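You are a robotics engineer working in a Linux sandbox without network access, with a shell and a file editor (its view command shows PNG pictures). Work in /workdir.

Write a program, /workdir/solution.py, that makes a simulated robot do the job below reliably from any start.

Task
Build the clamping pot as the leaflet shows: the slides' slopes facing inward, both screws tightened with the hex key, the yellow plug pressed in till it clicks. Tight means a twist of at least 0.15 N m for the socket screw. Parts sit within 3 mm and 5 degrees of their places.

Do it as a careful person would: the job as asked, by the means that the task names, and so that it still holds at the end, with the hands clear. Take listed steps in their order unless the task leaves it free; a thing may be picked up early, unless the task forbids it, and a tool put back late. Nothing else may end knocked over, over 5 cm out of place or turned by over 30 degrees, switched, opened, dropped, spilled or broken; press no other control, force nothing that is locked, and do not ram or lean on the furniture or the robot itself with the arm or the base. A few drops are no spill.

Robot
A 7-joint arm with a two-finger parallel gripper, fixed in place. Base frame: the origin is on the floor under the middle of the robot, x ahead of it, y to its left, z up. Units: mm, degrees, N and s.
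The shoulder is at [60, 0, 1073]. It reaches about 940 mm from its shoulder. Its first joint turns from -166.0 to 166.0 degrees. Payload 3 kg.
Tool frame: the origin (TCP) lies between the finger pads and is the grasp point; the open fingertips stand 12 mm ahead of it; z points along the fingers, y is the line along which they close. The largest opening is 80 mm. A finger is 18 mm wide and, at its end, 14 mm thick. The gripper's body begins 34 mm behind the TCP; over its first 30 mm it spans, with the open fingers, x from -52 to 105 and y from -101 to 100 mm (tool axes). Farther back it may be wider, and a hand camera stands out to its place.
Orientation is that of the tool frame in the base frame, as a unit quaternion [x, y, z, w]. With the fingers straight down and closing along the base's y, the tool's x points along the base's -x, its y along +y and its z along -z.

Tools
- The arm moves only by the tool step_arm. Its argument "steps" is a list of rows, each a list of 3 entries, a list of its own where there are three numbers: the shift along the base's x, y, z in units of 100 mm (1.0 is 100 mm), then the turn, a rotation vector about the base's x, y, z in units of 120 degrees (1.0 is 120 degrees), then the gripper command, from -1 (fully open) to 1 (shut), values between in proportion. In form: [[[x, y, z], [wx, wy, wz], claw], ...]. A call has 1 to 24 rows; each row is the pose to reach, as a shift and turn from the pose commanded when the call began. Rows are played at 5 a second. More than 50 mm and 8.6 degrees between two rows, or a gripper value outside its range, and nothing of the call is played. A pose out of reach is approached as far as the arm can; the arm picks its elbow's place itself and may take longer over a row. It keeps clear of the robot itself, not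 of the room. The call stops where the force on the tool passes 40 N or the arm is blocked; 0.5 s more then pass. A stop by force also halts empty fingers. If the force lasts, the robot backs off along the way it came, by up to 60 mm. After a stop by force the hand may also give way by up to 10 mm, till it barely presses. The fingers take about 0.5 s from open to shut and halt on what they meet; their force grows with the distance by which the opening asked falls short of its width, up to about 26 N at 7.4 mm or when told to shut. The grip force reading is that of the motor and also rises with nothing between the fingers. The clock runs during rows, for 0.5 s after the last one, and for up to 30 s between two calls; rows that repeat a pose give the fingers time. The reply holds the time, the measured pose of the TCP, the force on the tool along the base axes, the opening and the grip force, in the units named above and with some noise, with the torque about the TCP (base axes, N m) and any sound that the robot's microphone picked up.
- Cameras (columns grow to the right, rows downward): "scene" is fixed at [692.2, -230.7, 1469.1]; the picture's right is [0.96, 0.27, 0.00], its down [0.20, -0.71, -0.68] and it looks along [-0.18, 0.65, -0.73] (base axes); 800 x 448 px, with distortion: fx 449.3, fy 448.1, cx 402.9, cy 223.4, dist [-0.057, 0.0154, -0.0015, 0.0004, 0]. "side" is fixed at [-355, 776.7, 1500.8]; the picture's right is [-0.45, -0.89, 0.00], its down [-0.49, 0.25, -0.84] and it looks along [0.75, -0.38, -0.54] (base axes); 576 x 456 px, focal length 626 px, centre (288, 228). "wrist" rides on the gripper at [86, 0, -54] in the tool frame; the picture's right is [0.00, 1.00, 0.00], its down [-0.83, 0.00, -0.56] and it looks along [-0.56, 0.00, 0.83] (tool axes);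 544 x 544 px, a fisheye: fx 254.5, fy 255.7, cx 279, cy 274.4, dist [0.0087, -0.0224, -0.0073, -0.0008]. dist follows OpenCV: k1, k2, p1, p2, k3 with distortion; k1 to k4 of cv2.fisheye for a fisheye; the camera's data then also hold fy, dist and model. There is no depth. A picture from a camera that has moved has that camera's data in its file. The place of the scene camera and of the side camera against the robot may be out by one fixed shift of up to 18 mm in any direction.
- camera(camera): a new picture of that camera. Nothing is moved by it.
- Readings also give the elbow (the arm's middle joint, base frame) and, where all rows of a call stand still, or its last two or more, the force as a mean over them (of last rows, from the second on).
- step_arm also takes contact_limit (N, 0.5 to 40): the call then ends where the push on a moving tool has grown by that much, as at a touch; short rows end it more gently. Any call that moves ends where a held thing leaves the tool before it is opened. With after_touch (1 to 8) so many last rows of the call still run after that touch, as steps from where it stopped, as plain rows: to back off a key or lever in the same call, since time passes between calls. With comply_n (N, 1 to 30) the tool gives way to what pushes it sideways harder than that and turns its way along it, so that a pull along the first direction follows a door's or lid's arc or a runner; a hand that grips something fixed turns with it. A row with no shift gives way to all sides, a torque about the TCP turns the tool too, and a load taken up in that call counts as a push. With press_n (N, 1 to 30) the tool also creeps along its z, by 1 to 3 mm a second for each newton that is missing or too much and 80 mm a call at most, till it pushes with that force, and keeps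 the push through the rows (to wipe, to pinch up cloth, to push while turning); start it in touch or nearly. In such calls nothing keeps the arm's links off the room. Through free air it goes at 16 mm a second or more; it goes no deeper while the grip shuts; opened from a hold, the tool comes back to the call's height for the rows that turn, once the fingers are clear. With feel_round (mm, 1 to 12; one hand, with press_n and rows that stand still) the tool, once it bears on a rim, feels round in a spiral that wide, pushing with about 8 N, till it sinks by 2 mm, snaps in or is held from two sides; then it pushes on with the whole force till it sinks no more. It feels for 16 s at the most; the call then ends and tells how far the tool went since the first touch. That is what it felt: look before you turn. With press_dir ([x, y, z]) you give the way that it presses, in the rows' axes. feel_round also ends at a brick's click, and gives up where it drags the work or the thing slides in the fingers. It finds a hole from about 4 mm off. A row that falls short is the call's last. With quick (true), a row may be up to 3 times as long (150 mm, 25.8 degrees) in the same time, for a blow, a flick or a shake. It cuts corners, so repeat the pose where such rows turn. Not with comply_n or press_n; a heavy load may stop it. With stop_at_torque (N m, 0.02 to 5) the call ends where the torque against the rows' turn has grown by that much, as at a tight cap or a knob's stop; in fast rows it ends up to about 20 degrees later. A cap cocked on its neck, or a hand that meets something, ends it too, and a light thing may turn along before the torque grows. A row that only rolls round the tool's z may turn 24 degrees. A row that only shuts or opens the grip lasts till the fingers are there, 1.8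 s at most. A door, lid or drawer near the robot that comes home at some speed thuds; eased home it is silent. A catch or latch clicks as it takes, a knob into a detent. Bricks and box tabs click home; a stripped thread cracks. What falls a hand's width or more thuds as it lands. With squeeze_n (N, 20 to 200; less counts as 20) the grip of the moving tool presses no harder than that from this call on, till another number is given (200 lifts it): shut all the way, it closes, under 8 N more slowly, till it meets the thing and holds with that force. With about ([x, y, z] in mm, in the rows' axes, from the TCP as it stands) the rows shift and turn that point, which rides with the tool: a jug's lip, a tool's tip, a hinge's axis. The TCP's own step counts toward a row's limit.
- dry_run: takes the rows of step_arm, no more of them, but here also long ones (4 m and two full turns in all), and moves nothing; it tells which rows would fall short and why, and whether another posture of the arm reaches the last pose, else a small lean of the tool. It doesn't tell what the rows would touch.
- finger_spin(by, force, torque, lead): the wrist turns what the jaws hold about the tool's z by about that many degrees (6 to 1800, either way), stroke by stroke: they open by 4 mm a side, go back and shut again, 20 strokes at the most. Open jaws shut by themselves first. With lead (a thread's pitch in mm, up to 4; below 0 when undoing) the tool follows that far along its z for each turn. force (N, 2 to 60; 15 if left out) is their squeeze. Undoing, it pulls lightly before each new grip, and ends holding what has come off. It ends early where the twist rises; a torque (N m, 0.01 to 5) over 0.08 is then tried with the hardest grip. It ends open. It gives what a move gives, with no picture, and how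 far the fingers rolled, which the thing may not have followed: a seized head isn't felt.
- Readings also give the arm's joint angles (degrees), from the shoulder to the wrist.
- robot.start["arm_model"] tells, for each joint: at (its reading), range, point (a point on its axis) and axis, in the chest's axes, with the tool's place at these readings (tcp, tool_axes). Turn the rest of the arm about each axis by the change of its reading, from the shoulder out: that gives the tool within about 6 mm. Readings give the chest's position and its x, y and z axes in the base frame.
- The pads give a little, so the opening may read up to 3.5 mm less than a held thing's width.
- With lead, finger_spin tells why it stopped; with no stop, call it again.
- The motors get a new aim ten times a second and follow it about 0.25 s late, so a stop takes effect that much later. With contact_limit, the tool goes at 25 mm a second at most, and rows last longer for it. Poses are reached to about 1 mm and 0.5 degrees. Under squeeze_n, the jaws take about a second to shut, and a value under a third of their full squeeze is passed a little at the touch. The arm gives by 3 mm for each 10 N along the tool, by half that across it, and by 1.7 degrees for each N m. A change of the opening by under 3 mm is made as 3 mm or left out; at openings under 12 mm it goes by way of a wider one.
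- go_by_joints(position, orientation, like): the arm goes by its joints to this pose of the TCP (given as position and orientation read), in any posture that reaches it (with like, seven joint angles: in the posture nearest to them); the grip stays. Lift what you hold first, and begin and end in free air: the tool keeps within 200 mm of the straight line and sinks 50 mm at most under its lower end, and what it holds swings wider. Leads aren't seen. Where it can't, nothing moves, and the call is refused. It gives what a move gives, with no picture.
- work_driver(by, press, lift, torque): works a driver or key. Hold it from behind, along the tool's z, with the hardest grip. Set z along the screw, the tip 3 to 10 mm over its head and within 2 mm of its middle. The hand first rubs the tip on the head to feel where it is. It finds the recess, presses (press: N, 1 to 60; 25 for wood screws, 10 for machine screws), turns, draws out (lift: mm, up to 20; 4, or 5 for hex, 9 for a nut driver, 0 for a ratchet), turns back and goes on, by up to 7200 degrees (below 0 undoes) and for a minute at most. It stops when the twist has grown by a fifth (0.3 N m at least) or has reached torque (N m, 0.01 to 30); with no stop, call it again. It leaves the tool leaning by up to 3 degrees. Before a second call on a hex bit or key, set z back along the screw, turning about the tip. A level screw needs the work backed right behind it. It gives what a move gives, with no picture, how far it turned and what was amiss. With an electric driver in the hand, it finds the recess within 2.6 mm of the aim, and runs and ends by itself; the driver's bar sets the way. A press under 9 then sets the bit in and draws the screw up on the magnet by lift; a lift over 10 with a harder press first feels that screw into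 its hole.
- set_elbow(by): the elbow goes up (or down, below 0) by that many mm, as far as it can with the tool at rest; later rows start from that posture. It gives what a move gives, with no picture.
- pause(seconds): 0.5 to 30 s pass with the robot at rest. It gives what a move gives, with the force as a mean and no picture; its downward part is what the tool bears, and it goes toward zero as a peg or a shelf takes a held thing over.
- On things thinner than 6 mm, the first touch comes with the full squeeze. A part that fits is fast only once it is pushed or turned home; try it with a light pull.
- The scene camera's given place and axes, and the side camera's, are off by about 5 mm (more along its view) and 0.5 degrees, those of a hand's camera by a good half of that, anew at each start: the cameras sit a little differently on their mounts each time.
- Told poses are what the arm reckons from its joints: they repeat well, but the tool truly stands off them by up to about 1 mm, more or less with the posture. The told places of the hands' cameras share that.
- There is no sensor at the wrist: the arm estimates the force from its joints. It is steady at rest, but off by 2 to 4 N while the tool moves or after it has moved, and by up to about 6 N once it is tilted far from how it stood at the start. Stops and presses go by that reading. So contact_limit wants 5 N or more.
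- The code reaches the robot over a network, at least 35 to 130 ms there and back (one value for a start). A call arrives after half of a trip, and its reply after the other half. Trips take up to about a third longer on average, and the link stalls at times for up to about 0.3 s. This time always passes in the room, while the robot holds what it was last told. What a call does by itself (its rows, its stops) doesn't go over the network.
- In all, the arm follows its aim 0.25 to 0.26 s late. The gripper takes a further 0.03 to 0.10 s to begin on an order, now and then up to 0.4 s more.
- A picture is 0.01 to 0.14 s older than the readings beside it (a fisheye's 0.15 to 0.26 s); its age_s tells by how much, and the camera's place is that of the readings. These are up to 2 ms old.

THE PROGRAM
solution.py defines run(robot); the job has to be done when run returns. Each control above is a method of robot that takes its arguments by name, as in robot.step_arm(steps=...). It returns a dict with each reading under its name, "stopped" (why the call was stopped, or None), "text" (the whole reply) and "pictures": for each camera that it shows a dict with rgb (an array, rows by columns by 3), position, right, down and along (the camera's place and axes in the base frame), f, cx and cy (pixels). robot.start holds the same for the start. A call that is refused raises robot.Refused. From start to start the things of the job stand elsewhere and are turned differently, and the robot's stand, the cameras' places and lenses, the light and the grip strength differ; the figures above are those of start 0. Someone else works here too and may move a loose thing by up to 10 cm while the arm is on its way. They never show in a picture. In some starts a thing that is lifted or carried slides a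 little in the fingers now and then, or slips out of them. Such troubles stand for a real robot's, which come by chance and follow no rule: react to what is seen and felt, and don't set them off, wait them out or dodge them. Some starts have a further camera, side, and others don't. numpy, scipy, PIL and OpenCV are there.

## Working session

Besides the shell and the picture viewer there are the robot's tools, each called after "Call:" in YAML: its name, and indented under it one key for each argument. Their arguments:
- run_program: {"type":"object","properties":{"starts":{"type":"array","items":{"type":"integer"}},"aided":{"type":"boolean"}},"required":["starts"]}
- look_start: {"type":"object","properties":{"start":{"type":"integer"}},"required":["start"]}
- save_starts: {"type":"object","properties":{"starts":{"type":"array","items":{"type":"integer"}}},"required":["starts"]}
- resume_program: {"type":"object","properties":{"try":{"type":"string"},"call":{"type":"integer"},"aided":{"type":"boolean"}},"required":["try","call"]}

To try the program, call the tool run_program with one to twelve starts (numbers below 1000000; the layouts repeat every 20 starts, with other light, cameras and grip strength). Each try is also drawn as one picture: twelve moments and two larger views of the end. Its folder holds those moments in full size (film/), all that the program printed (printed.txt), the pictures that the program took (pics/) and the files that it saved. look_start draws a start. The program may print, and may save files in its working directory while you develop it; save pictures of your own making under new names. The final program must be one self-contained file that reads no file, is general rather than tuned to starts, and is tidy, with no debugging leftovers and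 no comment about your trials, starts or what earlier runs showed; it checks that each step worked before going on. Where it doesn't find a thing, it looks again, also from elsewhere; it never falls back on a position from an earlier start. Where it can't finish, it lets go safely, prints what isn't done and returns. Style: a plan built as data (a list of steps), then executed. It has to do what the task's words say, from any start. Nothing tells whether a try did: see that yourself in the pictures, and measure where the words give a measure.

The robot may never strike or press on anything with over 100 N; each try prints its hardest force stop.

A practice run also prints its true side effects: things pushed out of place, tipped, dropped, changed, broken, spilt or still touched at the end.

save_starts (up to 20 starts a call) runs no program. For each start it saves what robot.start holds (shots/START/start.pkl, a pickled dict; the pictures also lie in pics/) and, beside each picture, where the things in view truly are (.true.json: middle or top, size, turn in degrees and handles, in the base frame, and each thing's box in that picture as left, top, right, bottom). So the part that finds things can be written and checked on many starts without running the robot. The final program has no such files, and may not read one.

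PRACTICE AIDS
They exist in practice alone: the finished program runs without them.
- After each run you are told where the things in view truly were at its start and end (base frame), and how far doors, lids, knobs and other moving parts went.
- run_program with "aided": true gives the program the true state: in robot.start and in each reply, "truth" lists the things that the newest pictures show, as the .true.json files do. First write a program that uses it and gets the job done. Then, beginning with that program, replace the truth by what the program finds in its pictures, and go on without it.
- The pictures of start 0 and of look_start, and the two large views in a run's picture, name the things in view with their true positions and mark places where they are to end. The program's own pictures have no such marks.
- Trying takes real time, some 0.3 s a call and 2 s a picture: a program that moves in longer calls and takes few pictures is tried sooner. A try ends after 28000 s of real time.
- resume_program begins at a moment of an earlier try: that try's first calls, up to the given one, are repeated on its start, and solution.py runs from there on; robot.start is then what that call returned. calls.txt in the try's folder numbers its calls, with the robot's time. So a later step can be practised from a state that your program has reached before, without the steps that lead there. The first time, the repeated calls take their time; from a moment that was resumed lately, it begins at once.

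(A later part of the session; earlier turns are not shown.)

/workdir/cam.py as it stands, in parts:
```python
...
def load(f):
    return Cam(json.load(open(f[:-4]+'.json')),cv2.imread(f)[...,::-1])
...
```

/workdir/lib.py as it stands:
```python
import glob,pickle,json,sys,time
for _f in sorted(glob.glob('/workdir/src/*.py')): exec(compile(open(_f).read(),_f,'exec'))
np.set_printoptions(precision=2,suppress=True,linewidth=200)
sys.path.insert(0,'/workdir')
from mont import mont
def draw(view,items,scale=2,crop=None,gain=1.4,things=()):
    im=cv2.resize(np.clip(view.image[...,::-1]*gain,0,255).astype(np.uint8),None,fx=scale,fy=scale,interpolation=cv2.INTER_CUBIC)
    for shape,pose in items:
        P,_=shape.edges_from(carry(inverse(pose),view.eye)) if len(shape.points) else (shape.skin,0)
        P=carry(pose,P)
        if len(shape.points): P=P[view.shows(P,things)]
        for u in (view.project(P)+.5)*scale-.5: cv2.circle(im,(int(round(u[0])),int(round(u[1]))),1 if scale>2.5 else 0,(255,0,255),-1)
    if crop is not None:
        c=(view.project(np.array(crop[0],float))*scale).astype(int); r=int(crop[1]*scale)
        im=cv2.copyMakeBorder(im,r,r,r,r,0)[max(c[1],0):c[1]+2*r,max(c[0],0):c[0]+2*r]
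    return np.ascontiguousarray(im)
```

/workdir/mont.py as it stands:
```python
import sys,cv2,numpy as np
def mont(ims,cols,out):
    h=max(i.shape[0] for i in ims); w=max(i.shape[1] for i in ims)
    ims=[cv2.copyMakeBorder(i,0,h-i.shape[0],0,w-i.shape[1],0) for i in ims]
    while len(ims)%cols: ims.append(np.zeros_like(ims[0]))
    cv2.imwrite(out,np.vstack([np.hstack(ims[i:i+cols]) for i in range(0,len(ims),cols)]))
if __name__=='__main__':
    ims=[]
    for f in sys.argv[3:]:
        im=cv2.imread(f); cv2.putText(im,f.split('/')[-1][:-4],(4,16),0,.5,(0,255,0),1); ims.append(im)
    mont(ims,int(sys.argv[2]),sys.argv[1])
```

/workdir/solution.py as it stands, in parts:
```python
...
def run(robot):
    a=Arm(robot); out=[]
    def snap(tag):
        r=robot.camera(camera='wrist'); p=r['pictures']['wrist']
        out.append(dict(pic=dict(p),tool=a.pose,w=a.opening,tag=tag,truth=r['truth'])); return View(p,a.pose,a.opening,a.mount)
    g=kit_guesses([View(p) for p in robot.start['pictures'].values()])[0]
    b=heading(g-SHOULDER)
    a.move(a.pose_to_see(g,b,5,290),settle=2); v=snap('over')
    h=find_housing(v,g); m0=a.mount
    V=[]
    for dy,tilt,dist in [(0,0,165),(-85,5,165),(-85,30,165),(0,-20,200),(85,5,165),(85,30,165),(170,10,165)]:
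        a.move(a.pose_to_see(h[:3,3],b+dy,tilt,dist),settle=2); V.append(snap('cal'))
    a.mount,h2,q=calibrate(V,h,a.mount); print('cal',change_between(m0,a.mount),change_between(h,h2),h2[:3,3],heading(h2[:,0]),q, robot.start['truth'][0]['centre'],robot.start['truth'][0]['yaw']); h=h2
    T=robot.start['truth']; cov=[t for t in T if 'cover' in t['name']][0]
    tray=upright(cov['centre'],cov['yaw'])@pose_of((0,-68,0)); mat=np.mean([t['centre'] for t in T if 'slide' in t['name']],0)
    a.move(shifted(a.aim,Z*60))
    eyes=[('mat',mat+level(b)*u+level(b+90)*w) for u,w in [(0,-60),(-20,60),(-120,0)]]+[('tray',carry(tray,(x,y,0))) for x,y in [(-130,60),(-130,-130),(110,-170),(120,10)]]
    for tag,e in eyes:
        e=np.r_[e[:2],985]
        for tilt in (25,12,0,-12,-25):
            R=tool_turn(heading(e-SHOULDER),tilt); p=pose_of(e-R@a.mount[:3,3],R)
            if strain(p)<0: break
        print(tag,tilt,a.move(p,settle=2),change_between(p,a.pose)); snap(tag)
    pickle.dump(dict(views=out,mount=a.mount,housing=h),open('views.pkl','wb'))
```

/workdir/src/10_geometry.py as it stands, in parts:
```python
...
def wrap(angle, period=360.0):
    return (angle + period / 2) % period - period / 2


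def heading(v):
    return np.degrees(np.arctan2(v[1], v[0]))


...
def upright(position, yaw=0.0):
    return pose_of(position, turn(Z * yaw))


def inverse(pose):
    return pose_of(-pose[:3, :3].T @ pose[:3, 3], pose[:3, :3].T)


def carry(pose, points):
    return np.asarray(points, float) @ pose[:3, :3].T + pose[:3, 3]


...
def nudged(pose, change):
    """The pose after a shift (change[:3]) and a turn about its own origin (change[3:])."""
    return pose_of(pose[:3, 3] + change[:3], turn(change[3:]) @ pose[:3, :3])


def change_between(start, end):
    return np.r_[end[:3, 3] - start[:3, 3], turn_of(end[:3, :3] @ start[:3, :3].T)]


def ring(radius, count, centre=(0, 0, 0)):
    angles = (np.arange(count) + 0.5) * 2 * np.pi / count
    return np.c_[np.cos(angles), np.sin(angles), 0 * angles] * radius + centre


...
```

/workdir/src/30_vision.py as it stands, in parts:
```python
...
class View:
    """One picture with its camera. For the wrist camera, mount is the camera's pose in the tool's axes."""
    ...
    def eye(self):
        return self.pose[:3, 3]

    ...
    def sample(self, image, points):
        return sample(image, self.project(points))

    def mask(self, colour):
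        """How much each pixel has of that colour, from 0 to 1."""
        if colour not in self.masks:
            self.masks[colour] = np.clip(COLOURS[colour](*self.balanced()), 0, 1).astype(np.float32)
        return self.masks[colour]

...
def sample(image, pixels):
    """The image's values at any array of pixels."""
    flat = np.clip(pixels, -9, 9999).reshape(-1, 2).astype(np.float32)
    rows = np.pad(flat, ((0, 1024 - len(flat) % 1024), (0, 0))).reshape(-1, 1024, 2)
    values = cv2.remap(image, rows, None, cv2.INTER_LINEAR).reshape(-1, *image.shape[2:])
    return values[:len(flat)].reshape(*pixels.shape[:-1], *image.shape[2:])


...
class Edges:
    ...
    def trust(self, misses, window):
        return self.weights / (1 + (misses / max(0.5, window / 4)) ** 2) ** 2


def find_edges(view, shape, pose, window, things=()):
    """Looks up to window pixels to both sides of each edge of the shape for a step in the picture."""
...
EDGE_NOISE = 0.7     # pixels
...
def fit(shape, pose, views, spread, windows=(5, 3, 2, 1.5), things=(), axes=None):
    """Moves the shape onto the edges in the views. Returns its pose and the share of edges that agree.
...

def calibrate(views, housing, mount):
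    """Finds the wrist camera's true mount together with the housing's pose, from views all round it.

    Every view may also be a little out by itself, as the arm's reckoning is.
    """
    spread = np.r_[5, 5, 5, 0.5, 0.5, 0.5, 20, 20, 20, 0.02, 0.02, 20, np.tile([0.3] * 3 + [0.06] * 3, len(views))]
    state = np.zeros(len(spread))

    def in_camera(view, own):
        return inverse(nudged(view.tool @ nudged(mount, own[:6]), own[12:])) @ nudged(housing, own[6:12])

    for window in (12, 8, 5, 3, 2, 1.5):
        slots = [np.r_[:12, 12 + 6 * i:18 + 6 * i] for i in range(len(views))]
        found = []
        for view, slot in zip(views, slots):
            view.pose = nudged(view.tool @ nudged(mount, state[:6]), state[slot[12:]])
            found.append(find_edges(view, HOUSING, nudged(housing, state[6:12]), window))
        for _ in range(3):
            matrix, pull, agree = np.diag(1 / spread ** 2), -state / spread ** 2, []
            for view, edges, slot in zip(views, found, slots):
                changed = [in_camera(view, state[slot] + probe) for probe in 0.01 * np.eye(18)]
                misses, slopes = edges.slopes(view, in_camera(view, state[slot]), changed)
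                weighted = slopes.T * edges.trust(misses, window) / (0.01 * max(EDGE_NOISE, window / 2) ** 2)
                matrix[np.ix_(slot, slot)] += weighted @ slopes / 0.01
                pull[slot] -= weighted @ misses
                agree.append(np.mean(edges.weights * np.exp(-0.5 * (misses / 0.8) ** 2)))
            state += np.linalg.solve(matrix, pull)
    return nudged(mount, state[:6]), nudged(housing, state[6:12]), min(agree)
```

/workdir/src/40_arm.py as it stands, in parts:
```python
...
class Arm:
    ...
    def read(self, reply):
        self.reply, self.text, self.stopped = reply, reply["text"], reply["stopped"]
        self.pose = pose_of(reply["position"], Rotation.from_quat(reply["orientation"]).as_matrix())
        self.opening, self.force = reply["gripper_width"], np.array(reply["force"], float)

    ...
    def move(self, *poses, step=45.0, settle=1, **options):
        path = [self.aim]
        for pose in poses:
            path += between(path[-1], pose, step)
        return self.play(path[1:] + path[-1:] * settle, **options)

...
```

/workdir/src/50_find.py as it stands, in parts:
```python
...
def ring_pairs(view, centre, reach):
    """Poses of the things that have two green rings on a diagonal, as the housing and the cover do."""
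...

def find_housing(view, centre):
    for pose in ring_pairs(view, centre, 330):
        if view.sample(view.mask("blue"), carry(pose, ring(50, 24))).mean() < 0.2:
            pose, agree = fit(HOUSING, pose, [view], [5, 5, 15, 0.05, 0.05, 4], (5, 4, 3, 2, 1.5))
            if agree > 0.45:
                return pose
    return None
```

```bash
cd /workdir; grep -h '^cal' runs/*/printed.txt
```

```text
cal [ 1.77 -0.52 -0.97  0.15 -0.11  0.12] [ 0.45 -1.61  1.43  0.   -0.01 -0.04] [621.21 443.96 784.04] 135.9572465929884 0.8638429758870352 [621.0, 444.0, 762.0] -44.0
cal [ 5.82  1.07 -1.56 -0.02 -0.34 -0.34] [-4.73 -1.16  2.69 -0.    0.    0.42] [568.81 395.59 783.64] 135.74999694298418 0.8308861183490439 [569.0, 396.0, 762.0] -44.0
cal [ 4.45 -0.26 -0.52  0.07 -0.11  0.05] [-2.91 -2.59  0.8   0.   -0.   -0.02] [548.9  379.55 783.8 ] -49.865280106534726 0.8402079375815836 [548.0, 380.0, 762.0] 130.0
cal [-1.56 -0.45  2.05  0.14 -0.49 -0.21] [ 3.11  2.69 -1.7   0.    0.    0.17] [525.35 508.03 781.12] -44.97364786834143 0.12082190013007124 [528.0, 511.0, 762.0] -45.0
cal [ 0.32 -2.02  0.96 -0.13 -0.08  0.02] [ 1.06 -1.31 -1.03  0.   -0.   -0.04] [517.85 492.21 784.08] 66.78493492295273 0.8414821595118083 [518.0, 492.0, 762.0] 67.0
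cal [ 0.65 -0.25 -2.23  0.02 -0.01 -0.35] [-1.18  0.08  2.02  0.   -0.    0.32] [452.73 540.1  783.76] -46.20381010084242 0.8530934183472486 [453.0, 540.0, 762.0] -46.0
cal [ 2.46 -0.19  2.49 -0.2  -0.41  0.07] [-0.94 -0.18 -1.13  0.   -0.    0.03] [495.79 365.51 783.55] -48.455135486120064 0.8237871493987725 [496.0, 366.0, 762.0] -48.0
cal [ 0.69  0.83  1.39  0.18 -0.21  0.12] [ 0.2  -0.25 -1.11  0.   -0.01 -0.13] [481.51 525.79 784.25] -110.1323233303203 0.8148706790977498 [481.0, 526.0, 762.0] 70.0
cal [-2.11 -0.35  2.9  -0.06 -0.27  0.03] [ 2.17  1.71 -2.76  0.   -0.   -0.07] [542.48 525.22 784.08] -105.98277118797586 0.7944559179342147 [543.0, 525.0, 762.0] 74.0
cal [-0.73  2.38  2.1  -0.   -0.3  -0.09] [-0.17  3.01 -1.62  0.   -0.    0.08] [426.74 405.19 783.9 ] -52.503453451964525 0.8219152312283791 [426.0, 405.0, 762.0] -52.0
```

```bash
cd /workdir; python3 - <<'E'
s=open('src/30_vision.py').read()
s=s.replace('''def calibrate(views, housing, mount):
    """Finds the wrist camera's true mount together with the housing's pose, from views all round it.

    Every view may also be a little out by itself, as the arm's reckoning is.
    """
''','''def calibrate(views, sightings, mount):
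    """Finds the wrist camera's true mount together with the housing's pose, from views all round it.

    sightings holds the housing's pose as each view alone gives it. Every view may also be a little
    out by itself, as the arm's reckoning is.
    """
    housing = sightings[0]
''')
s=s.replace('''    for window in (12, 8, 5, 3, 2, 1.5):
        slots = [np.r_[:12, 12 + 6 * i:18 + 6 * i] for i in range(len(views))]
        found = []
        for view, slot in zip(views, slots):
            view.pose = nudged(view.tool @ nudged(mount, state[:6]), state[slot[12:]])
            found.append(find_edges(view, HOUSING, nudged(housing, state[6:12]), window))
        for _ in range(3):
            matrix, pull, agree = np.diag(1 / spread ** 2), -state / spread ** 2, []
            for view, edges, slot in zip(views, found, slots):
                changed = [in_camera(view, state[slot] + probe) for probe in 0.01 * np.eye(18)]
                misses, slopes = edges.slopes(view, in_camera(view, state[slot]), changed)
                weighted = slopes.T * edges.trust(misses, window) / (0.01 * max(EDGE_NOISE, window / 2) ** 2)
                matrix[np.ix_(slot, slot)] += weighted @ slopes / 0.01
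                pull[slot] -= weighted @ misses
                agree.append(np.mean(edges.weights * np.exp(-0.5 * (misses / 0.8) ** 2)))
            state += np.linalg.solve(matrix, pull)
''','''    found = [find_edges(view, HOUSING, sighting, 1.5) for view, sighting in zip(views, sightings)]
    for window in (200, 100, 20, 8, 4, 2, 2, 2):
        matrix, pull, agree = np.diag(1 / spread ** 2), -state / spread ** 2, []
        for i, (view, edges) in enumerate(zip(views, found)):
            slot = np.r_[:12, 12 + 6 * i:18 + 6 * i]
            changed = [in_camera(view, state[slot] + probe) for probe in 0.01 * np.eye(18)]
            misses, slopes = edges.slopes(view, in_camera(view, state[slot]), changed)
            weighted = slopes.T * edges.trust(misses, window) / (0.01 * EDGE_NOISE ** 2)
            matrix[np.ix_(slot, slot)] += weighted @ slopes / 0.01
            pull[slot] -= weighted @ misses
            agree.append(np.mean(edges.weights * np.exp(-0.5 * (misses / 0.8) ** 2)))
        state += np.linalg.solve(matrix, pull)
''')
open('src/30_vision.py','w').write(s)
s=open('src/50_find.py').read()
s=s[:s.index('def find_housing')]+'''def find_housing(view, centre, reach, yaw=None):
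    """The housing's pose from one view; of its two like headings, the one nearer to yaw."""
    for pose in ring_pairs(view, centre, reach):
        if view.sample(view.mask("blue"), carry(pose, ring(50, 24))).mean() < 0.2:
            if yaw is not None and abs(wrap(heading(pose[:, 0]) - yaw)) > 90:
                pose = pose @ upright((0, 0, 0), 180)
            pose, agree = fit(HOUSING, pose, [view], [5, 5, 15, 0.3, 0.3, 4], (8, 6, 4, 3, 2, 1.5))
            if agree > 0.5:
                return pose
    return None
'''
open('src/50_find.py','w').write(s)
s=open('solution.py').read()
s=s.replace("find_housing(v,g)","find_housing(v,g,330)").replace("calibrate(V,h,a.mount)","calibrate(V,[find_housing(v,h[:3,3],80,heading(h[:,0])) for v in V],a.mount)").replace("print(tag,tilt,a.move(p,settle=2),change_between(p,a.pose))","a.move(p,settle=2)")
open('solution.py','w').write(s)
E
python3 - <<'E'
from lib import *
for s in range(10):
    f=f'runs/005_start{s}/views.pkl'; D=pickle.load(open(f,'rb')); m0=inverse(D['views'][0]['tool'])@View(D['views'][0]['pic']).told
    V=[View(v['pic'],v['tool'],v['w'],m0) for v in D['views'] if v['tag']=='cal']; h=D['housing']
    S=[find_housing(v,h[:3,3],80,heading(h[:,0])) for v in V]
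    m,h,q=calibrate(V,S,m0); print(s,change_between(m0,m),h[:3,3],round(heading(h[:,0]),2),round(q,2))
    for sel in ([0,1,2,3,5],[0,2,3,4]):
        m2,h2,q=calibrate([V[i] for i in sel],[S[i] for i in sel],m0); print('      ',change_between(m,m2),change_between(h,h2))
    D['mount']=m; D['housing']=h; pickle.dump(D,open(f,'wb'))
E
```

```text
0 [ 2.29 -0.27 -0.99  0.11 -0.04  0.32] [621.2  443.95 784.05] 135.76 0.87
       [-0.34 -0.26 -0.3  -0.07  0.14 -0.02] [ 0.02 -0.07  0.06  0.01  0.    0.02]
       [-0.07  0.48  0.41  0.02  0.01  0.19] [-0.03  0.14 -0.31 -0.    0.   -0.14]
1 [ 5.8   1.64 -1.48 -0.06 -0.21 -0.25] [568.8  395.58 783.51] 135.73 0.83
       [-0.23  0.03 -0.36  0.04  0.13 -0.02] [-0.04 -0.05  0.12 -0.    0.   -0.01]
       [-0.26  0.5  -0.24  0.03  0.11  0.2 ] [ 0.03  0.05  0.06 -0.01  0.01 -0.18]
2 [ 4.   -0.2  -0.67  0.08  0.02  0.15] [548.9  379.56 783.83] -49.97 0.84
       [-0.16 -0.15 -0.32 -0.02  0.1  -0.03] [-0.09 -0.04  0.15  0.    0.    0.02]
       [-0.1   0.61  0.09  0.06  0.02  0.22] [ 0.    0.13 -0.13 -0.    0.   -0.14]
3 [-4.5  -0.57  1.01  0.17 -0.56  0.14] [527.71 510.43 782.9 ] -45.25 0.84
       [-0.72 -0.19 -0.56 -0.02  0.27 -0.  ] [ 0.13 -0.1   0.03 -0.    0.01 -0.02]
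       [-0.51  0.16  0.23 -0.03  0.21  0.15] [-0.04  0.15 -0.74 -0.    0.01 -0.13]
4 [-0.4  -2.03  0.47 -0.14 -0.04 -0.11] [517.85 492.22 784.08] 66.96 0.84
       [-0.09  0.16 -0.12  0.03  0.04  0.02] [ 0.02  0.01 -0.07 -0.    0.   -0.01]
       [-0.02  0.32 -0.39  0.09  0.07  0.11] [-0.05 -0.18  0.31 -0.   -0.   -0.07]
5 [ 0.18 -1.16 -2.54 -0.    0.09 -0.5 ] [452.73 540.1  783.78] -46.09 0.85
       [ 0.13 -0.07 -0.05 -0.01 -0.02  0.01] [-0.04 -0.09  0.07  0.   -0.   -0.  ]
       [-0.07  0.37  0.02  0.08  0.04  0.13] [-0.04 -0.01  0.   -0.   -0.   -0.12]
6 [ 2.08 -0.06  2.26 -0.23 -0.41 -0.08] [495.79 365.51 783.49] -48.33 0.82
       [-0.12  0.04 -0.28  0.02  0.08  0.02] [-0.04 -0.07  0.06 -0.   -0.   -0.05]
       [-0.32  0.71 -0.13  0.11  0.14  0.26] [-0.05  0.04 -0.07 -0.01 -0.   -0.23]
7 [ 1.44  0.26  1.66  0.08 -0.19  0.26] [481.5  525.78 784.19] -110.27 0.81
       [-0.41  0.01 -0.49  0.05  0.2  -0.05] [ 0.   -0.05  0.13 -0.    0.01  0.07]
       [-0.09  0.21 -0.28 -0.04  0.08  0.14] [-0.11 -0.08  0.09 -0.    0.01 -0.1 ]
8 [-2.55 -1.34  2.21 -0.09 -0.25 -0.1 ] [542.46 525.23 783.9 ] -105.8 0.79
       [-0.21  0.06 -0.22  0.08  0.08 -0.03] [ 0.06 -0.11  0.01 -0.01  0.    0.02]
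       [-0.41  0.64 -0.34  0.1   0.19  0.18] [-0.07 -0.02  0.06 -0.01  0.   -0.15]
9 [-0.39  2.16  2.55 -0.01 -0.22 -0.11] [426.74 405.18 783.87] -52.57 0.82
       [-0.26  0.18 -0.35  0.02  0.14  0.09] [-0.02 -0.09  0.13 -0.    0.   -0.07]
       [ 0.02  0.51 -0.3   0.06  0.02  0.27] [ 0.08 -0.09  0.23 -0.01  0.   -0.22]
```

Call:
run_program:
  starts: [10,11,12,13,14,15,16,17,18,19]
  aided: true

```text
start 10: the program ran to its end; ended at 46 s after 32 calls; force stops 0; side effects: none; picture: runs/006_start10/film.png
truly, at the start (base frame, mm): pot housing middle [581.0, 436.0, 762.0], turned -47.0 degrees; bronze slide middle [369.0, 559.0, 760.0], turned 80.0 degrees; die spring middle [416.0, 489.0, 760.0], turned 44.0 degrees; bronze slide middle [410.0, 547.0, 760.0], turned 134.0 degrees; die spring middle [451.0, 525.0, 760.0], turned 44.0 degrees; bronze slide middle [446.0, 647.0, 760.0], turned 171.0 degrees; die spring middle [487.0, 560.0, 760.0], turned 44.0 degrees; bronze slide middle [387.0, 619.0, 751.0], turned 173.0 degrees; die spring middle [522.0, 595.0, 760.0], turned 44.0 degrees; centre bush middle [665.0, 274.0, 779.0], turned -33.0 degrees; pot cover middle [752.0, 325.0, 780.0], turned -33.0 degrees; dowel pin middle [610.0, 203.0, 761.0], turned -33.0 degrees; dowel pin middle [643.0, 181.0, 761.0], turned -33.0 degrees; socket screw middle [552.0, 216.0, 745.0], turned -83.0 degrees; socket screw middle [835.0, 228.0, 745.0], turned -49.0 degrees; chip plug middle [695.0, 147.0, 766.0], turned -33.0 degrees
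truly, at the end (base frame, mm): pot housing middle [581.0, 436.0, 762.0], turned -47.0 degrees; bronze slide middle [369.0, 559.0, 760.0], turned 80.0 degrees; die spring middle [416.0, 489.0, 760.0], turned 44.0 degrees; bronze slide middle [410.0, 547.0, 760.0], turned 134.0 degrees; die spring middle [451.0, 525.0, 760.0], turned 44.0 degrees; bronze slide middle [446.0, 647.0, 760.0], turned 171.0 degrees; die spring middle [487.0, 560.0, 760.0], turned 44.0 degrees; bronze slide middle [387.0, 619.0, 751.0], turned 173.0 degrees; die spring middle [522.0, 595.0, 760.0], turned 44.0 degrees; centre bush middle [665.0, 274.0, 779.0], turned -33.0 degrees; pot cover middle [752.0, 325.0, 780.0], turned -33.0 degrees; dowel pin middle [610.0, 203.0, 761.0], turned -33.0 degrees; dowel pin middle [643.0, 181.0, 761.0], turned -33.0 degrees; socket screw middle [552.0, 216.0, 745.0], turned -83.0 degrees; socket screw middle [835.0, 228.0, 745.0], turned -49.0 degrees; chip plug middle [695.0, 147.0, 766.0], turned -33.0 degrees
cal [-1.57 -1.49  3.5  -0.19 -0.03 -0.4 ] [ 1.31  0.9  -3.39 -0.03 -0.07  0.28] [580.78 436.41 784.16] -47.105212951366454 0.8299824810286446 [581.0, 436.0, 762.0] -47.0

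start 11: the program ran to its end; ended at 45 s after 32 calls; force stops 0; side effects: none; picture: runs/006_start11/film.png
truly, at the start (base frame, mm): pot housing middle [430.0, 433.0, 762.0], turned -45.0 degrees; bronze slide middle [233.0, 530.0, 760.0], turned -45.0 degrees; die spring middle [274.0, 489.0, 760.0], turned 45.0 degrees; bronze slide middle [216.0, 588.0, 748.0], turned -131.0 degrees; die spring middle [310.0, 525.0, 760.0], turned 45.0 degrees; bronze slide middle [304.0, 601.0, 760.0], turned -45.0 degrees; die spring middle [345.0, 560.0, 760.0], turned 45.0 degrees; bronze slide middle [180.0, 516.0, 748.0], turned 102.0 degrees; die spring middle [381.0, 595.0, 760.0], turned 45.0 degrees; centre bush middle [520.0, 301.0, 779.0], turned -48.0 degrees; pot cover middle [617.0, 328.0, 780.0], turned -48.0 degrees; dowel pin middle [449.0, 245.0, 761.0], turned -48.0 degrees; dowel pin middle [426.0, 209.0, 755.0], turned -13.0 degrees; socket screw middle [482.0, 275.0, 763.0], turned -48.0 degrees; socket screw middle [509.0, 245.0, 763.0], turned -48.0 degrees; chip plug middle [517.0, 170.0, 766.0], turned -48.0 degrees
truly, at the end (base frame, mm): pot housing middle [430.0, 433.0, 762.0], turned -45.0 degrees; bronze slide middle [233.0, 530.0, 760.0], turned -45.0 degrees; die spring middle [274.0, 489.0, 760.0], turned 45.0 degrees; bronze slide middle [216.0, 588.0, 748.0], turned -131.0 degrees; die spring middle [310.0, 525.0, 760.0], turned 45.0 degrees; bronze slide middle [304.0, 601.0, 760.0], turned -45.0 degrees; die spring middle [345.0, 560.0, 760.0], turned 45.0 degrees; bronze slide middle [180.0, 516.0, 748.0], turned 102.0 degrees; die spring middle [381.0, 595.0, 760.0], turned 45.0 degrees; centre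 bush middle [520.0, 301.0, 779.0], turned -48.0 degrees; pot cover middle [617.0, 328.0, 780.0], turned -48.0 degrees; dowel pin middle [449.0, 245.0, 761.0], turned -48.0 degrees; dowel pin middle [426.0, 209.0, 755.0], turned -13.0 degrees; socket screw middle [482.0, 275.0, 763.0], turned -48.0 degrees; socket screw middle [509.0, 245.0, 763.0], turned -48.0 degrees; chip plug middle [517.0, 170.0, 766.0], turned -48.0 degrees
cal [-1.66 -0.26 -1.57 -0.15  0.06 -0.01] [1.08 1.34 1.82 0.05 0.01 0.03] [430.48 433.19 784.26] -45.14924133091937 0.8654461345433297 [430.0, 433.0, 762.0] -45.0

start 12: the program ran to its end; ended at 45 s after 32 calls; force stops 0; side effects: none; picture: runs/006_start12/film.png
truly, at the start (base frame, mm): pot housing middle [529.0, 391.0, 762.0], turned -40.0 degrees; bronze slide middle [325.0, 532.0, 760.0], turned 150.0 degrees; die spring middle [382.0, 460.0, 760.0], turned 47.0 degrees; bronze slide middle [384.0, 558.0, 760.0], turned 53.0 degrees; die spring middle [416.0, 497.0, 760.0], turned 47.0 degrees; bronze slide middle [423.0, 599.0, 760.0], turned 131.0 degrees; die spring middle [450.0, 534.0, 760.0], turned 47.0 degrees; bronze slide middle [500.0, 627.0, 746.0], turned 50.0 degrees; die spring middle [484.0, 570.0, 760.0], turned 47.0 degrees; centre bush middle [631.0, 250.0, 779.0], turned -45.0 degrees; pot cover middle [727.0, 281.0, 780.0], turned -45.0 degrees; dowel pin middle [515.0, 199.0, 755.0], turned -73.0 degrees; dowel pin middle [655.0, 84.0, 755.0], turned -167.0 degrees; socket screw middle [588.0, 266.0, 745.0], turned 168.0 degrees; socket screw middle [622.0, 194.0, 763.0], turned -45.0 degrees; chip plug middle [635.0, 119.0, 766.0], turned -45.0 degrees
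truly, at the end (base frame, mm): pot housing middle [529.0, 391.0, 762.0], turned -40.0 degrees; bronze slide middle [325.0, 532.0, 760.0], turned 150.0 degrees; die spring middle [382.0, 460.0, 760.0], turned 47.0 degrees; bronze slide middle [384.0, 558.0, 760.0], turned 53.0 degrees; die spring middle [416.0, 497.0, 760.0], turned 47.0 degrees; bronze slide middle [423.0, 599.0, 760.0], turned 131.0 degrees; die spring middle [450.0, 534.0, 760.0], turned 47.0 degrees; bronze slide middle [500.0, 627.0, 746.0], turned 50.0 degrees; die spring middle [484.0, 570.0, 760.0], turned 47.0 degrees; centre bush middle [631.0, 250.0, 779.0], turned -45.0 degrees; pot cover middle [727.0, 281.0, 780.0], turned -45.0 degrees; dowel pin middle [515.0, 199.0, 755.0], turned -73.0 degrees; dowel pin middle [655.0, 84.0, 755.0], turned -167.0 degrees; socket screw middle [588.0, 266.0, 745.0], turned 168.0 degrees; socket screw middle [622.0, 194.0, 763.0], turned -45.0 degrees; chip plug middle [635.0, 119.0, 766.0], turned -45.0 degrees
cal [-5.13  0.58  5.04 -0.14  0.14 -0.28] [ 1.89  3.98 -6.48 -0.09  0.05  0.3 ] [528.85 390.83 784.27] 140.15760784761127 0.857207621393738 [529.0, 391.0, 762.0] -40.0

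start 13: the program ran to its end; ended at 45 s after 32 calls; force stops 0; side effects: none; picture: runs/006_start13/film.png
truly, at the start (base frame, mm): pot housing middle [384.0, 447.0, 762.0], turned 51.0 degrees; bronze slide middle [205.0, 565.0, 760.0], turned 161.0 degrees; die spring middle [238.0, 528.0, 760.0], turned 46.0 degrees; bronze slide middle [247.0, 606.0, 760.0], turned 9.0 degrees; die spring middle [272.0, 564.0, 760.0], turned 46.0 degrees; bronze slide middle [265.0, 640.0, 760.0], turned -44.0 degrees; die spring middle [307.0, 600.0, 760.0], turned 46.0 degrees; bronze slide middle [331.0, 714.0, 748.0], turned -76.0 degrees; die spring middle [342.0, 636.0, 760.0], turned 46.0 degrees; centre bush middle [490.0, 320.0, 779.0], turned -45.0 degrees; pot cover middle [585.0, 352.0, 780.0], turned -45.0 degrees; dowel pin middle [423.0, 317.0, 755.0], turned -55.0 degrees; dowel pin middle [450.0, 233.0, 761.0], turned -45.0 degrees; socket screw middle [453.0, 293.0, 763.0], turned -45.0 degrees; socket screw middle [636.0, 270.0, 745.0], turned -71.0 degrees; chip plug middle [494.0, 190.0, 766.0], turned -45.0 degrees
truly, at the end (base frame, mm): pot housing middle [384.0, 447.0, 762.0], turned 51.0 degrees; bronze slide middle [205.0, 565.0, 760.0], turned 161.0 degrees; die spring middle [238.0, 528.0, 760.0], turned 46.0 degrees; bronze slide middle [247.0, 606.0, 760.0], turned 9.0 degrees; die spring middle [272.0, 564.0, 760.0], turned 46.0 degrees; bronze slide middle [265.0, 640.0, 760.0], turned -44.0 degrees; die spring middle [307.0, 600.0, 760.0], turned 46.0 degrees; bronze slide middle [331.0, 714.0, 748.0], turned -76.0 degrees; die spring middle [342.0, 636.0, 760.0], turned 46.0 degrees; centre bush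 middle [490.0, 320.0, 779.0], turned -45.0 degrees; pot cover middle [585.0, 352.0, 780.0], turned -45.0 degrees; dowel pin middle [423.0, 317.0, 755.0], turned -55.0 degrees; dowel pin middle [450.0, 233.0, 761.0], turned -45.0 degrees; socket screw middle [453.0, 293.0, 763.0], turned -45.0 degrees; socket screw middle [636.0, 270.0, 745.0], turned -71.0 degrees; chip plug middle [494.0, 190.0, 766.0], turned -45.0 degrees
cal [ 3.3   0.26 -6.13 -0.23 -0.07 -0.1 ] [-3.16 -0.88  6.59 -0.05 -0.19  0.2 ] [383.46 446.76 784.03] 50.68961718419236 0.827289060932666 [384.0, 447.0, 762.0] 51.0

start 14: the program crashed; ended at 3 s after 2 calls; force stops 0; side effects: none; picture: runs/006_start14/film.png
truly, at the start (base frame, mm): pot housing middle [575.0, 348.0, 762.0], turned 69.0 degrees; bronze slide middle [371.0, 460.0, 760.0], turned -47.0 degrees; die spring middle [410.0, 417.0, 760.0], turned 43.0 degrees; bronze slide middle [407.0, 494.0, 760.0], turned -47.0 degrees; die spring middle [447.0, 451.0, 760.0], turned 43.0 degrees; bronze slide middle [412.0, 565.0, 748.0], turned -134.0 degrees; die spring middle [483.0, 485.0, 760.0], turned 43.0 degrees; bronze slide middle [374.0, 541.0, 748.0], turned -136.0 degrees; die spring middle [520.0, 519.0, 760.0], turned 43.0 degrees; centre bush middle [663.0, 167.0, 779.0], turned -39.0 degrees; pot cover middle [755.0, 208.0, 780.0], turned -39.0 degrees; dowel pin middle [601.0, 101.0, 761.0], turned -39.0 degrees; dowel pin middle [632.0, 76.0, 761.0], turned -39.0 degrees; socket screw middle [629.0, 136.0, 763.0], turned -39.0 degrees; socket screw middle [660.0, 110.0, 763.0], turned -39.0 degrees; chip plug middle [680.0, 37.0, 766.0], turned -39.0 degrees
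truly, at the end (base frame, mm): pot housing middle [575.0, 348.0, 762.0], turned 69.0 degrees; bronze slide middle [371.0, 460.0, 760.0], turned -47.0 degrees; die spring middle [410.0, 417.0, 760.0], turned 43.0 degrees; bronze slide middle [407.0, 494.0, 760.0], turned -47.0 degrees; die spring middle [447.0, 451.0, 760.0], turned 43.0 degrees; bronze slide middle [412.0, 565.0, 748.0], turned -134.0 degrees; die spring middle [483.0, 485.0, 760.0], turned 43.0 degrees; bronze slide middle [374.0, 541.0, 748.0], turned -136.0 degrees; die spring middle [520.0, 519.0, 760.0], turned 43.0 degrees; centre bush middle [663.0, 167.0, 779.0], turned -39.0 degrees; pot cover middle [755.0, 208.0, 780.0], turned -39.0 degrees; dowel pin middle [601.0, 101.0, 761.0], turned -39.0 degrees; dowel pin middle [632.0, 76.0, 761.0], turned -39.0 degrees; socket screw middle [629.0, 136.0, 763.0], turned -39.0 degrees; socket screw middle [660.0, 110.0, 763.0], turned -39.0 degrees; chip plug middle [680.0, 37.0, 766.0], turned -39.0 degrees
Traceback (most recent call last):
  File "solution.py", line 13, in run
    a.move(a.pose_to_see(h[:3,3],b+dy,tilt,dist),settle=2); V.append(snap('cal'))
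                         ~^^^^^^
TypeError: 'NoneType' object is not subscriptable

start 15: the program ran to its end; ended at 45 s after 32 calls; force stops 0; side effects: none; picture: runs/006_start15/film.png
truly, at the start (base frame, mm): pot housing middle [462.0, 526.0, 762.0], turned -57.0 degrees; bronze slide middle [293.0, 636.0, 760.0], turned -55.0 degrees; die spring middle [328.0, 614.0, 760.0], turned 54.0 degrees; bronze slide middle [293.0, 699.0, 760.0], turned 173.0 degrees; die spring middle [358.0, 655.0, 760.0], turned 54.0 degrees; bronze slide middle [340.0, 729.0, 760.0], turned -36.0 degrees; die spring middle [387.0, 695.0, 760.0], turned 54.0 degrees; bronze slide middle [369.0, 770.0, 760.0], turned -36.0 degrees; die spring middle [416.0, 736.0, 760.0], turned 54.0 degrees; centre bush middle [561.0, 391.0, 779.0], turned -45.0 degrees; pot cover middle [656.0, 423.0, 780.0], turned -45.0 degrees; dowel pin middle [451.0, 345.0, 755.0], turned 105.0 degrees; dowel pin middle [471.0, 300.0, 755.0], turned -172.0 degrees; socket screw middle [523.0, 363.0, 763.0], turned -45.0 degrees; socket screw middle [667.0, 291.0, 745.0], turned -3.0 degrees; chip plug middle [564.0, 260.0, 766.0], turned -45.0 degrees
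truly, at the end (base frame, mm): pot housing middle [462.0, 526.0, 762.0], turned -57.0 degrees; bronze slide middle [293.0, 636.0, 760.0], turned -55.0 degrees; die spring middle [328.0, 614.0, 760.0], turned 54.0 degrees; bronze slide middle [293.0, 699.0, 760.0], turned 173.0 degrees; die spring middle [358.0, 655.0, 760.0], turned 54.0 degrees; bronze slide middle [340.0, 729.0, 760.0], turned -36.0 degrees; die spring middle [387.0, 695.0, 760.0], turned 54.0 degrees; bronze slide middle [369.0, 770.0, 760.0], turned -36.0 degrees; die spring middle [416.0, 736.0, 760.0], turned 54.0 degrees; centre bush middle [561.0, 391.0, 779.0], turned -45.0 degrees; pot cover middle [656.0, 423.0, 780.0], turned -45.0 degrees; dowel pin middle [451.0, 345.0, 755.0], turned 105.0 degrees; dowel pin middle [471.0, 300.0, 755.0], turned -172.0 degrees; socket screw middle [523.0, 363.0, 763.0], turned -45.0 degrees; socket screw middle [667.0, 291.0, 745.0], turned -3.0 degrees; chip plug middle [564.0, 260.0, 766.0], turned -45.0 degrees
cal [ 3.61  1.47 -1.68 -0.27 -0.12 -0.31] [-4.68 -0.42  1.7  -0.13 -0.04  0.25] [463.18 526.07 784.8 ] -56.274546937813696 0.7988266971351793 [462.0, 526.0, 762.0] -57.0

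start 16: the program ran to its end; ended at 46 s after 32 calls; force stops 0; side effects: none; picture: runs/006_start16/film.png
truly, at the start (base frame, mm): pot housing middle [597.0, 448.0, 762.0], turned 57.0 degrees; bronze slide middle [384.0, 580.0, 760.0], turned -80.0 degrees; die spring middle [427.0, 515.0, 760.0], turned 43.0 degrees; bronze slide middle [423.0, 592.0, 760.0], turned -46.0 degrees; die spring middle [463.0, 550.0, 760.0], turned 43.0 degrees; bronze slide middle [460.0, 626.0, 760.0], turned -46.0 degrees; die spring middle [500.0, 584.0, 760.0], turned 43.0 degrees; bronze slide middle [479.0, 691.0, 760.0], turned 68.0 degrees; die spring middle [536.0, 619.0, 760.0], turned 43.0 degrees; centre bush middle [667.0, 285.0, 779.0], turned -45.0 degrees; pot cover middle [762.0, 317.0, 780.0], turned -45.0 degrees; dowel pin middle [620.0, 301.0, 755.0], turned -90.0 degrees; dowel pin middle [553.0, 223.0, 755.0], turned 54.0 degrees; socket screw middle [629.0, 257.0, 763.0], turned -45.0 degrees; socket screw middle [658.0, 229.0, 763.0], turned -45.0 degrees; chip plug middle [676.0, 96.0, 754.0], turned 33.0 degrees
truly, at the end (base frame, mm): pot housing middle [597.0, 448.0, 762.0], turned 57.0 degrees; bronze slide middle [384.0, 580.0, 760.0], turned -80.0 degrees; die spring middle [427.0, 515.0, 760.0], turned 43.0 degrees; bronze slide middle [423.0, 592.0, 760.0], turned -46.0 degrees; die spring middle [463.0, 550.0, 760.0], turned 43.0 degrees; bronze slide middle [460.0, 626.0, 760.0], turned -46.0 degrees; die spring middle [500.0, 584.0, 760.0], turned 43.0 degrees; bronze slide middle [479.0, 691.0, 760.0], turned 68.0 degrees; die spring middle [536.0, 619.0, 760.0], turned 43.0 degrees; centre bush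 middle [667.0, 285.0, 779.0], turned -45.0 degrees; pot cover middle [762.0, 317.0, 780.0], turned -45.0 degrees; dowel pin middle [620.0, 301.0, 755.0], turned -90.0 degrees; dowel pin middle [553.0, 223.0, 755.0], turned 54.0 degrees; socket screw middle [629.0, 257.0, 763.0], turned -45.0 degrees; socket screw middle [658.0, 229.0, 763.0], turned -45.0 degrees; chip plug middle [676.0, 96.0, 754.0], turned 33.0 degrees
cal [ 1.37  1.92 -2.25 -0.06  0.06 -0.04] [-2.79  0.83  1.75 -0.29  0.09  0.04] [595.51 448.82 783.48] 56.683927504330455 0.8188080593267846 [597.0, 448.0, 762.0] 57.0

start 17: the program ran to its end; ended at 46 s after 32 calls; force stops 0; side effects: none; picture: runs/006_start17/film.png
truly, at the start (base frame, mm): pot housing middle [567.0, 418.0, 762.0], turned -57.0 degrees; bronze slide middle [465.0, 634.0, 760.0], turned 154.0 degrees; die spring middle [416.0, 489.0, 760.0], turned 45.0 degrees; bronze slide middle [369.0, 525.0, 760.0], turned 107.0 degrees; die spring middle [451.0, 525.0, 760.0], turned 45.0 degrees; bronze slide middle [446.0, 601.0, 760.0], turned -45.0 degrees; die spring middle [487.0, 560.0, 760.0], turned 45.0 degrees; bronze slide middle [373.0, 610.0, 751.0], turned -47.0 degrees; die spring middle [522.0, 595.0, 760.0], turned 45.0 degrees; centre bush middle [667.0, 285.0, 779.0], turned -45.0 degrees; pot cover middle [762.0, 317.0, 780.0], turned -45.0 degrees; dowel pin middle [603.0, 165.0, 755.0], turned -57.0 degrees; dowel pin middle [634.0, 140.0, 755.0], turned -127.0 degrees; socket screw middle [629.0, 257.0, 763.0], turned -45.0 degrees; socket screw middle [730.0, 154.0, 745.0], turned -17.0 degrees; chip plug middle [670.0, 154.0, 766.0], turned -45.0 degrees
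truly, at the end (base frame, mm): pot housing middle [567.0, 418.0, 762.0], turned -57.0 degrees; bronze slide middle [465.0, 634.0, 760.0], turned 154.0 degrees; die spring middle [416.0, 489.0, 760.0], turned 45.0 degrees; bronze slide middle [369.0, 525.0, 760.0], turned 107.0 degrees; die spring middle [451.0, 525.0, 760.0], turned 45.0 degrees; bronze slide middle [446.0, 601.0, 760.0], turned -45.0 degrees; die spring middle [487.0, 560.0, 760.0], turned 45.0 degrees; bronze slide middle [373.0, 610.0, 751.0], turned -47.0 degrees; die spring middle [522.0, 595.0, 760.0], turned 45.0 degrees; centre bush middle [667.0, 285.0, 779.0], turned -45.0 degrees; pot cover middle [762.0, 317.0, 780.0], turned -45.0 degrees; dowel pin middle [603.0, 165.0, 755.0], turned -57.0 degrees; dowel pin middle [634.0, 140.0, 755.0], turned -127.0 degrees; socket screw middle [629.0, 257.0, 763.0], turned -45.0 degrees; socket screw middle [730.0, 154.0, 745.0], turned -17.0 degrees; chip plug middle [670.0, 154.0, 766.0], turned -45.0 degrees
cal [ 0.89 -0.59  2.89 -0.22 -0.17 -0.6 ] [-2.1   0.16 -2.19 -0.08 -0.07  0.54] [567.17 417.99 784.04] -56.80499571535272 0.8397455409279604 [567.0, 418.0, 762.0] -57.0

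start 18: the program ran to its end; ended at 45 s after 32 calls; force stops 0; side effects: none; picture: runs/006_start18/film.png
truly, at the start (base frame, mm): pot housing middle [559.0, 486.0, 762.0], turned 148.0 degrees; bronze slide middle [336.0, 555.0, 760.0], turned 135.0 degrees; die spring middle [384.0, 552.0, 760.0], turned 56.0 degrees; bronze slide middle [361.0, 613.0, 760.0], turned -89.0 degrees; die spring middle [412.0, 594.0, 760.0], turned 56.0 degrees; bronze slide middle [392.0, 668.0, 760.0], turned -34.0 degrees; die spring middle [440.0, 635.0, 760.0], turned 56.0 degrees; bronze slide middle [444.0, 705.0, 760.0], turned -101.0 degrees; die spring middle [468.0, 677.0, 760.0], turned 56.0 degrees; centre bush middle [632.0, 320.0, 779.0], turned -45.0 degrees; pot cover middle [727.0, 352.0, 780.0], turned -45.0 degrees; dowel pin middle [552.0, 298.0, 755.0], turned 131.0 degrees; dowel pin middle [586.0, 341.0, 755.0], turned -110.0 degrees; socket screw middle [651.0, 399.0, 745.0], turned -26.0 degrees; socket screw middle [803.0, 284.0, 745.0], turned -53.0 degrees; chip plug middle [571.0, 181.0, 749.0], turned -145.0 degrees
truly, at the end (base frame, mm): pot housing middle [559.0, 486.0, 762.0], turned 148.0 degrees; bronze slide middle [336.0, 555.0, 760.0], turned 135.0 degrees; die spring middle [384.0, 552.0, 760.0], turned 56.0 degrees; bronze slide middle [361.0, 613.0, 760.0], turned -89.0 degrees; die spring middle [412.0, 594.0, 760.0], turned 56.0 degrees; bronze slide middle [392.0, 668.0, 760.0], turned -34.0 degrees; die spring middle [440.0, 635.0, 760.0], turned 56.0 degrees; bronze slide middle [444.0, 705.0, 760.0], turned -101.0 degrees; die spring middle [468.0, 677.0, 760.0], turned 56.0 degrees;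 centre bush middle [632.0, 320.0, 779.0], turned -45.0 degrees; pot cover middle [727.0, 352.0, 780.0], turned -45.0 degrees; dowel pin middle [552.0, 298.0, 755.0], turned 131.0 degrees; dowel pin middle [586.0, 341.0, 755.0], turned -110.0 degrees; socket screw middle [651.0, 399.0, 745.0], turned -26.0 degrees; socket screw middle [803.0, 284.0, 745.0], turned -53.0 degrees; chip plug middle [571.0, 181.0, 749.0], turned -145.0 degrees
cal [-2.85  0.24  1.77 -0.05 -0.08 -0.16] [ 1.07  2.56 -1.89 -0.03  0.11  0.17] [559.27 485.84 784.15] -32.262119947377016 0.8598232398939446 [559.0, 486.0, 762.0] 148.0

start 19: the program ran to its end; ended at 45 s after 32 calls; force stops 0; side effects: none; picture: runs/006_start19/film.png
truly, at the start (base frame, mm): pot housing middle [485.0, 411.0, 762.0], turned -49.0 degrees; bronze slide middle [308.0, 599.0, 748.0], turned -142.0 degrees; die spring middle [348.0, 482.0, 760.0], turned 46.0 degrees; bronze slide middle [344.0, 546.0, 760.0], turned -127.0 degrees; die spring middle [383.0, 518.0, 760.0], turned 46.0 degrees; bronze slide middle [333.0, 619.0, 748.0], turned 77.0 degrees; die spring middle [418.0, 554.0, 760.0], turned 46.0 degrees; bronze slide middle [402.0, 688.0, 748.0], turned -33.0 degrees; die spring middle [452.0, 590.0, 760.0], turned 46.0 degrees; centre bush middle [596.0, 285.0, 779.0], turned -45.0 degrees; pot cover middle [692.0, 317.0, 780.0], turned -45.0 degrees; dowel pin middle [575.0, 329.0, 755.0], turned -80.0 degrees; dowel pin middle [544.0, 295.0, 755.0], turned -44.0 degrees; socket screw middle [559.0, 257.0, 763.0], turned -45.0 degrees; socket screw middle [761.0, 249.0, 745.0], turned -157.0 degrees; chip plug middle [600.0, 154.0, 766.0], turned -45.0 degrees
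truly, at the end (base frame, mm): pot housing middle [485.0, 411.0, 762.0], turned -49.0 degrees; bronze slide middle [308.0, 599.0, 748.0], turned -142.0 degrees; die spring middle [348.0, 482.0, 760.0], turned 46.0 degrees; bronze slide middle [344.0, 546.0, 760.0], turned -127.0 degrees; die spring middle [383.0, 518.0, 760.0], turned 46.0 degrees; bronze slide middle [333.0, 619.0, 748.0], turned 77.0 degrees; die spring middle [418.0, 554.0, 760.0], turned 46.0 degrees; bronze slide middle [402.0, 688.0, 748.0], turned -33.0 degrees; die spring middle [452.0, 590.0, 760.0], turned 46.0 degrees; centre bush middle [596.0, 285.0, 779.0], turned -45.0 degrees; pot cover middle [692.0, 317.0, 780.0], turned -45.0 degrees; dowel pin middle [575.0, 329.0, 755.0], turned -80.0 degrees; dowel pin middle [544.0, 295.0, 755.0], turned -44.0 degrees; socket screw middle [559.0, 257.0, 763.0], turned -45.0 degrees; socket screw middle [761.0, 249.0, 745.0], turned -157.0 degrees; chip plug middle [600.0, 154.0, 766.0], turned -45.0 degrees
cal [-0.69  0.04  0.14 -0.28 -0.25 -0.18] [-0.8   2.56  0.76 -0.05  0.15  0.3 ] [485.58 410.09 783.23] -48.68119183342571 0.8709696157374497 [485.0, 411.0, 762.0] -49.0
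```

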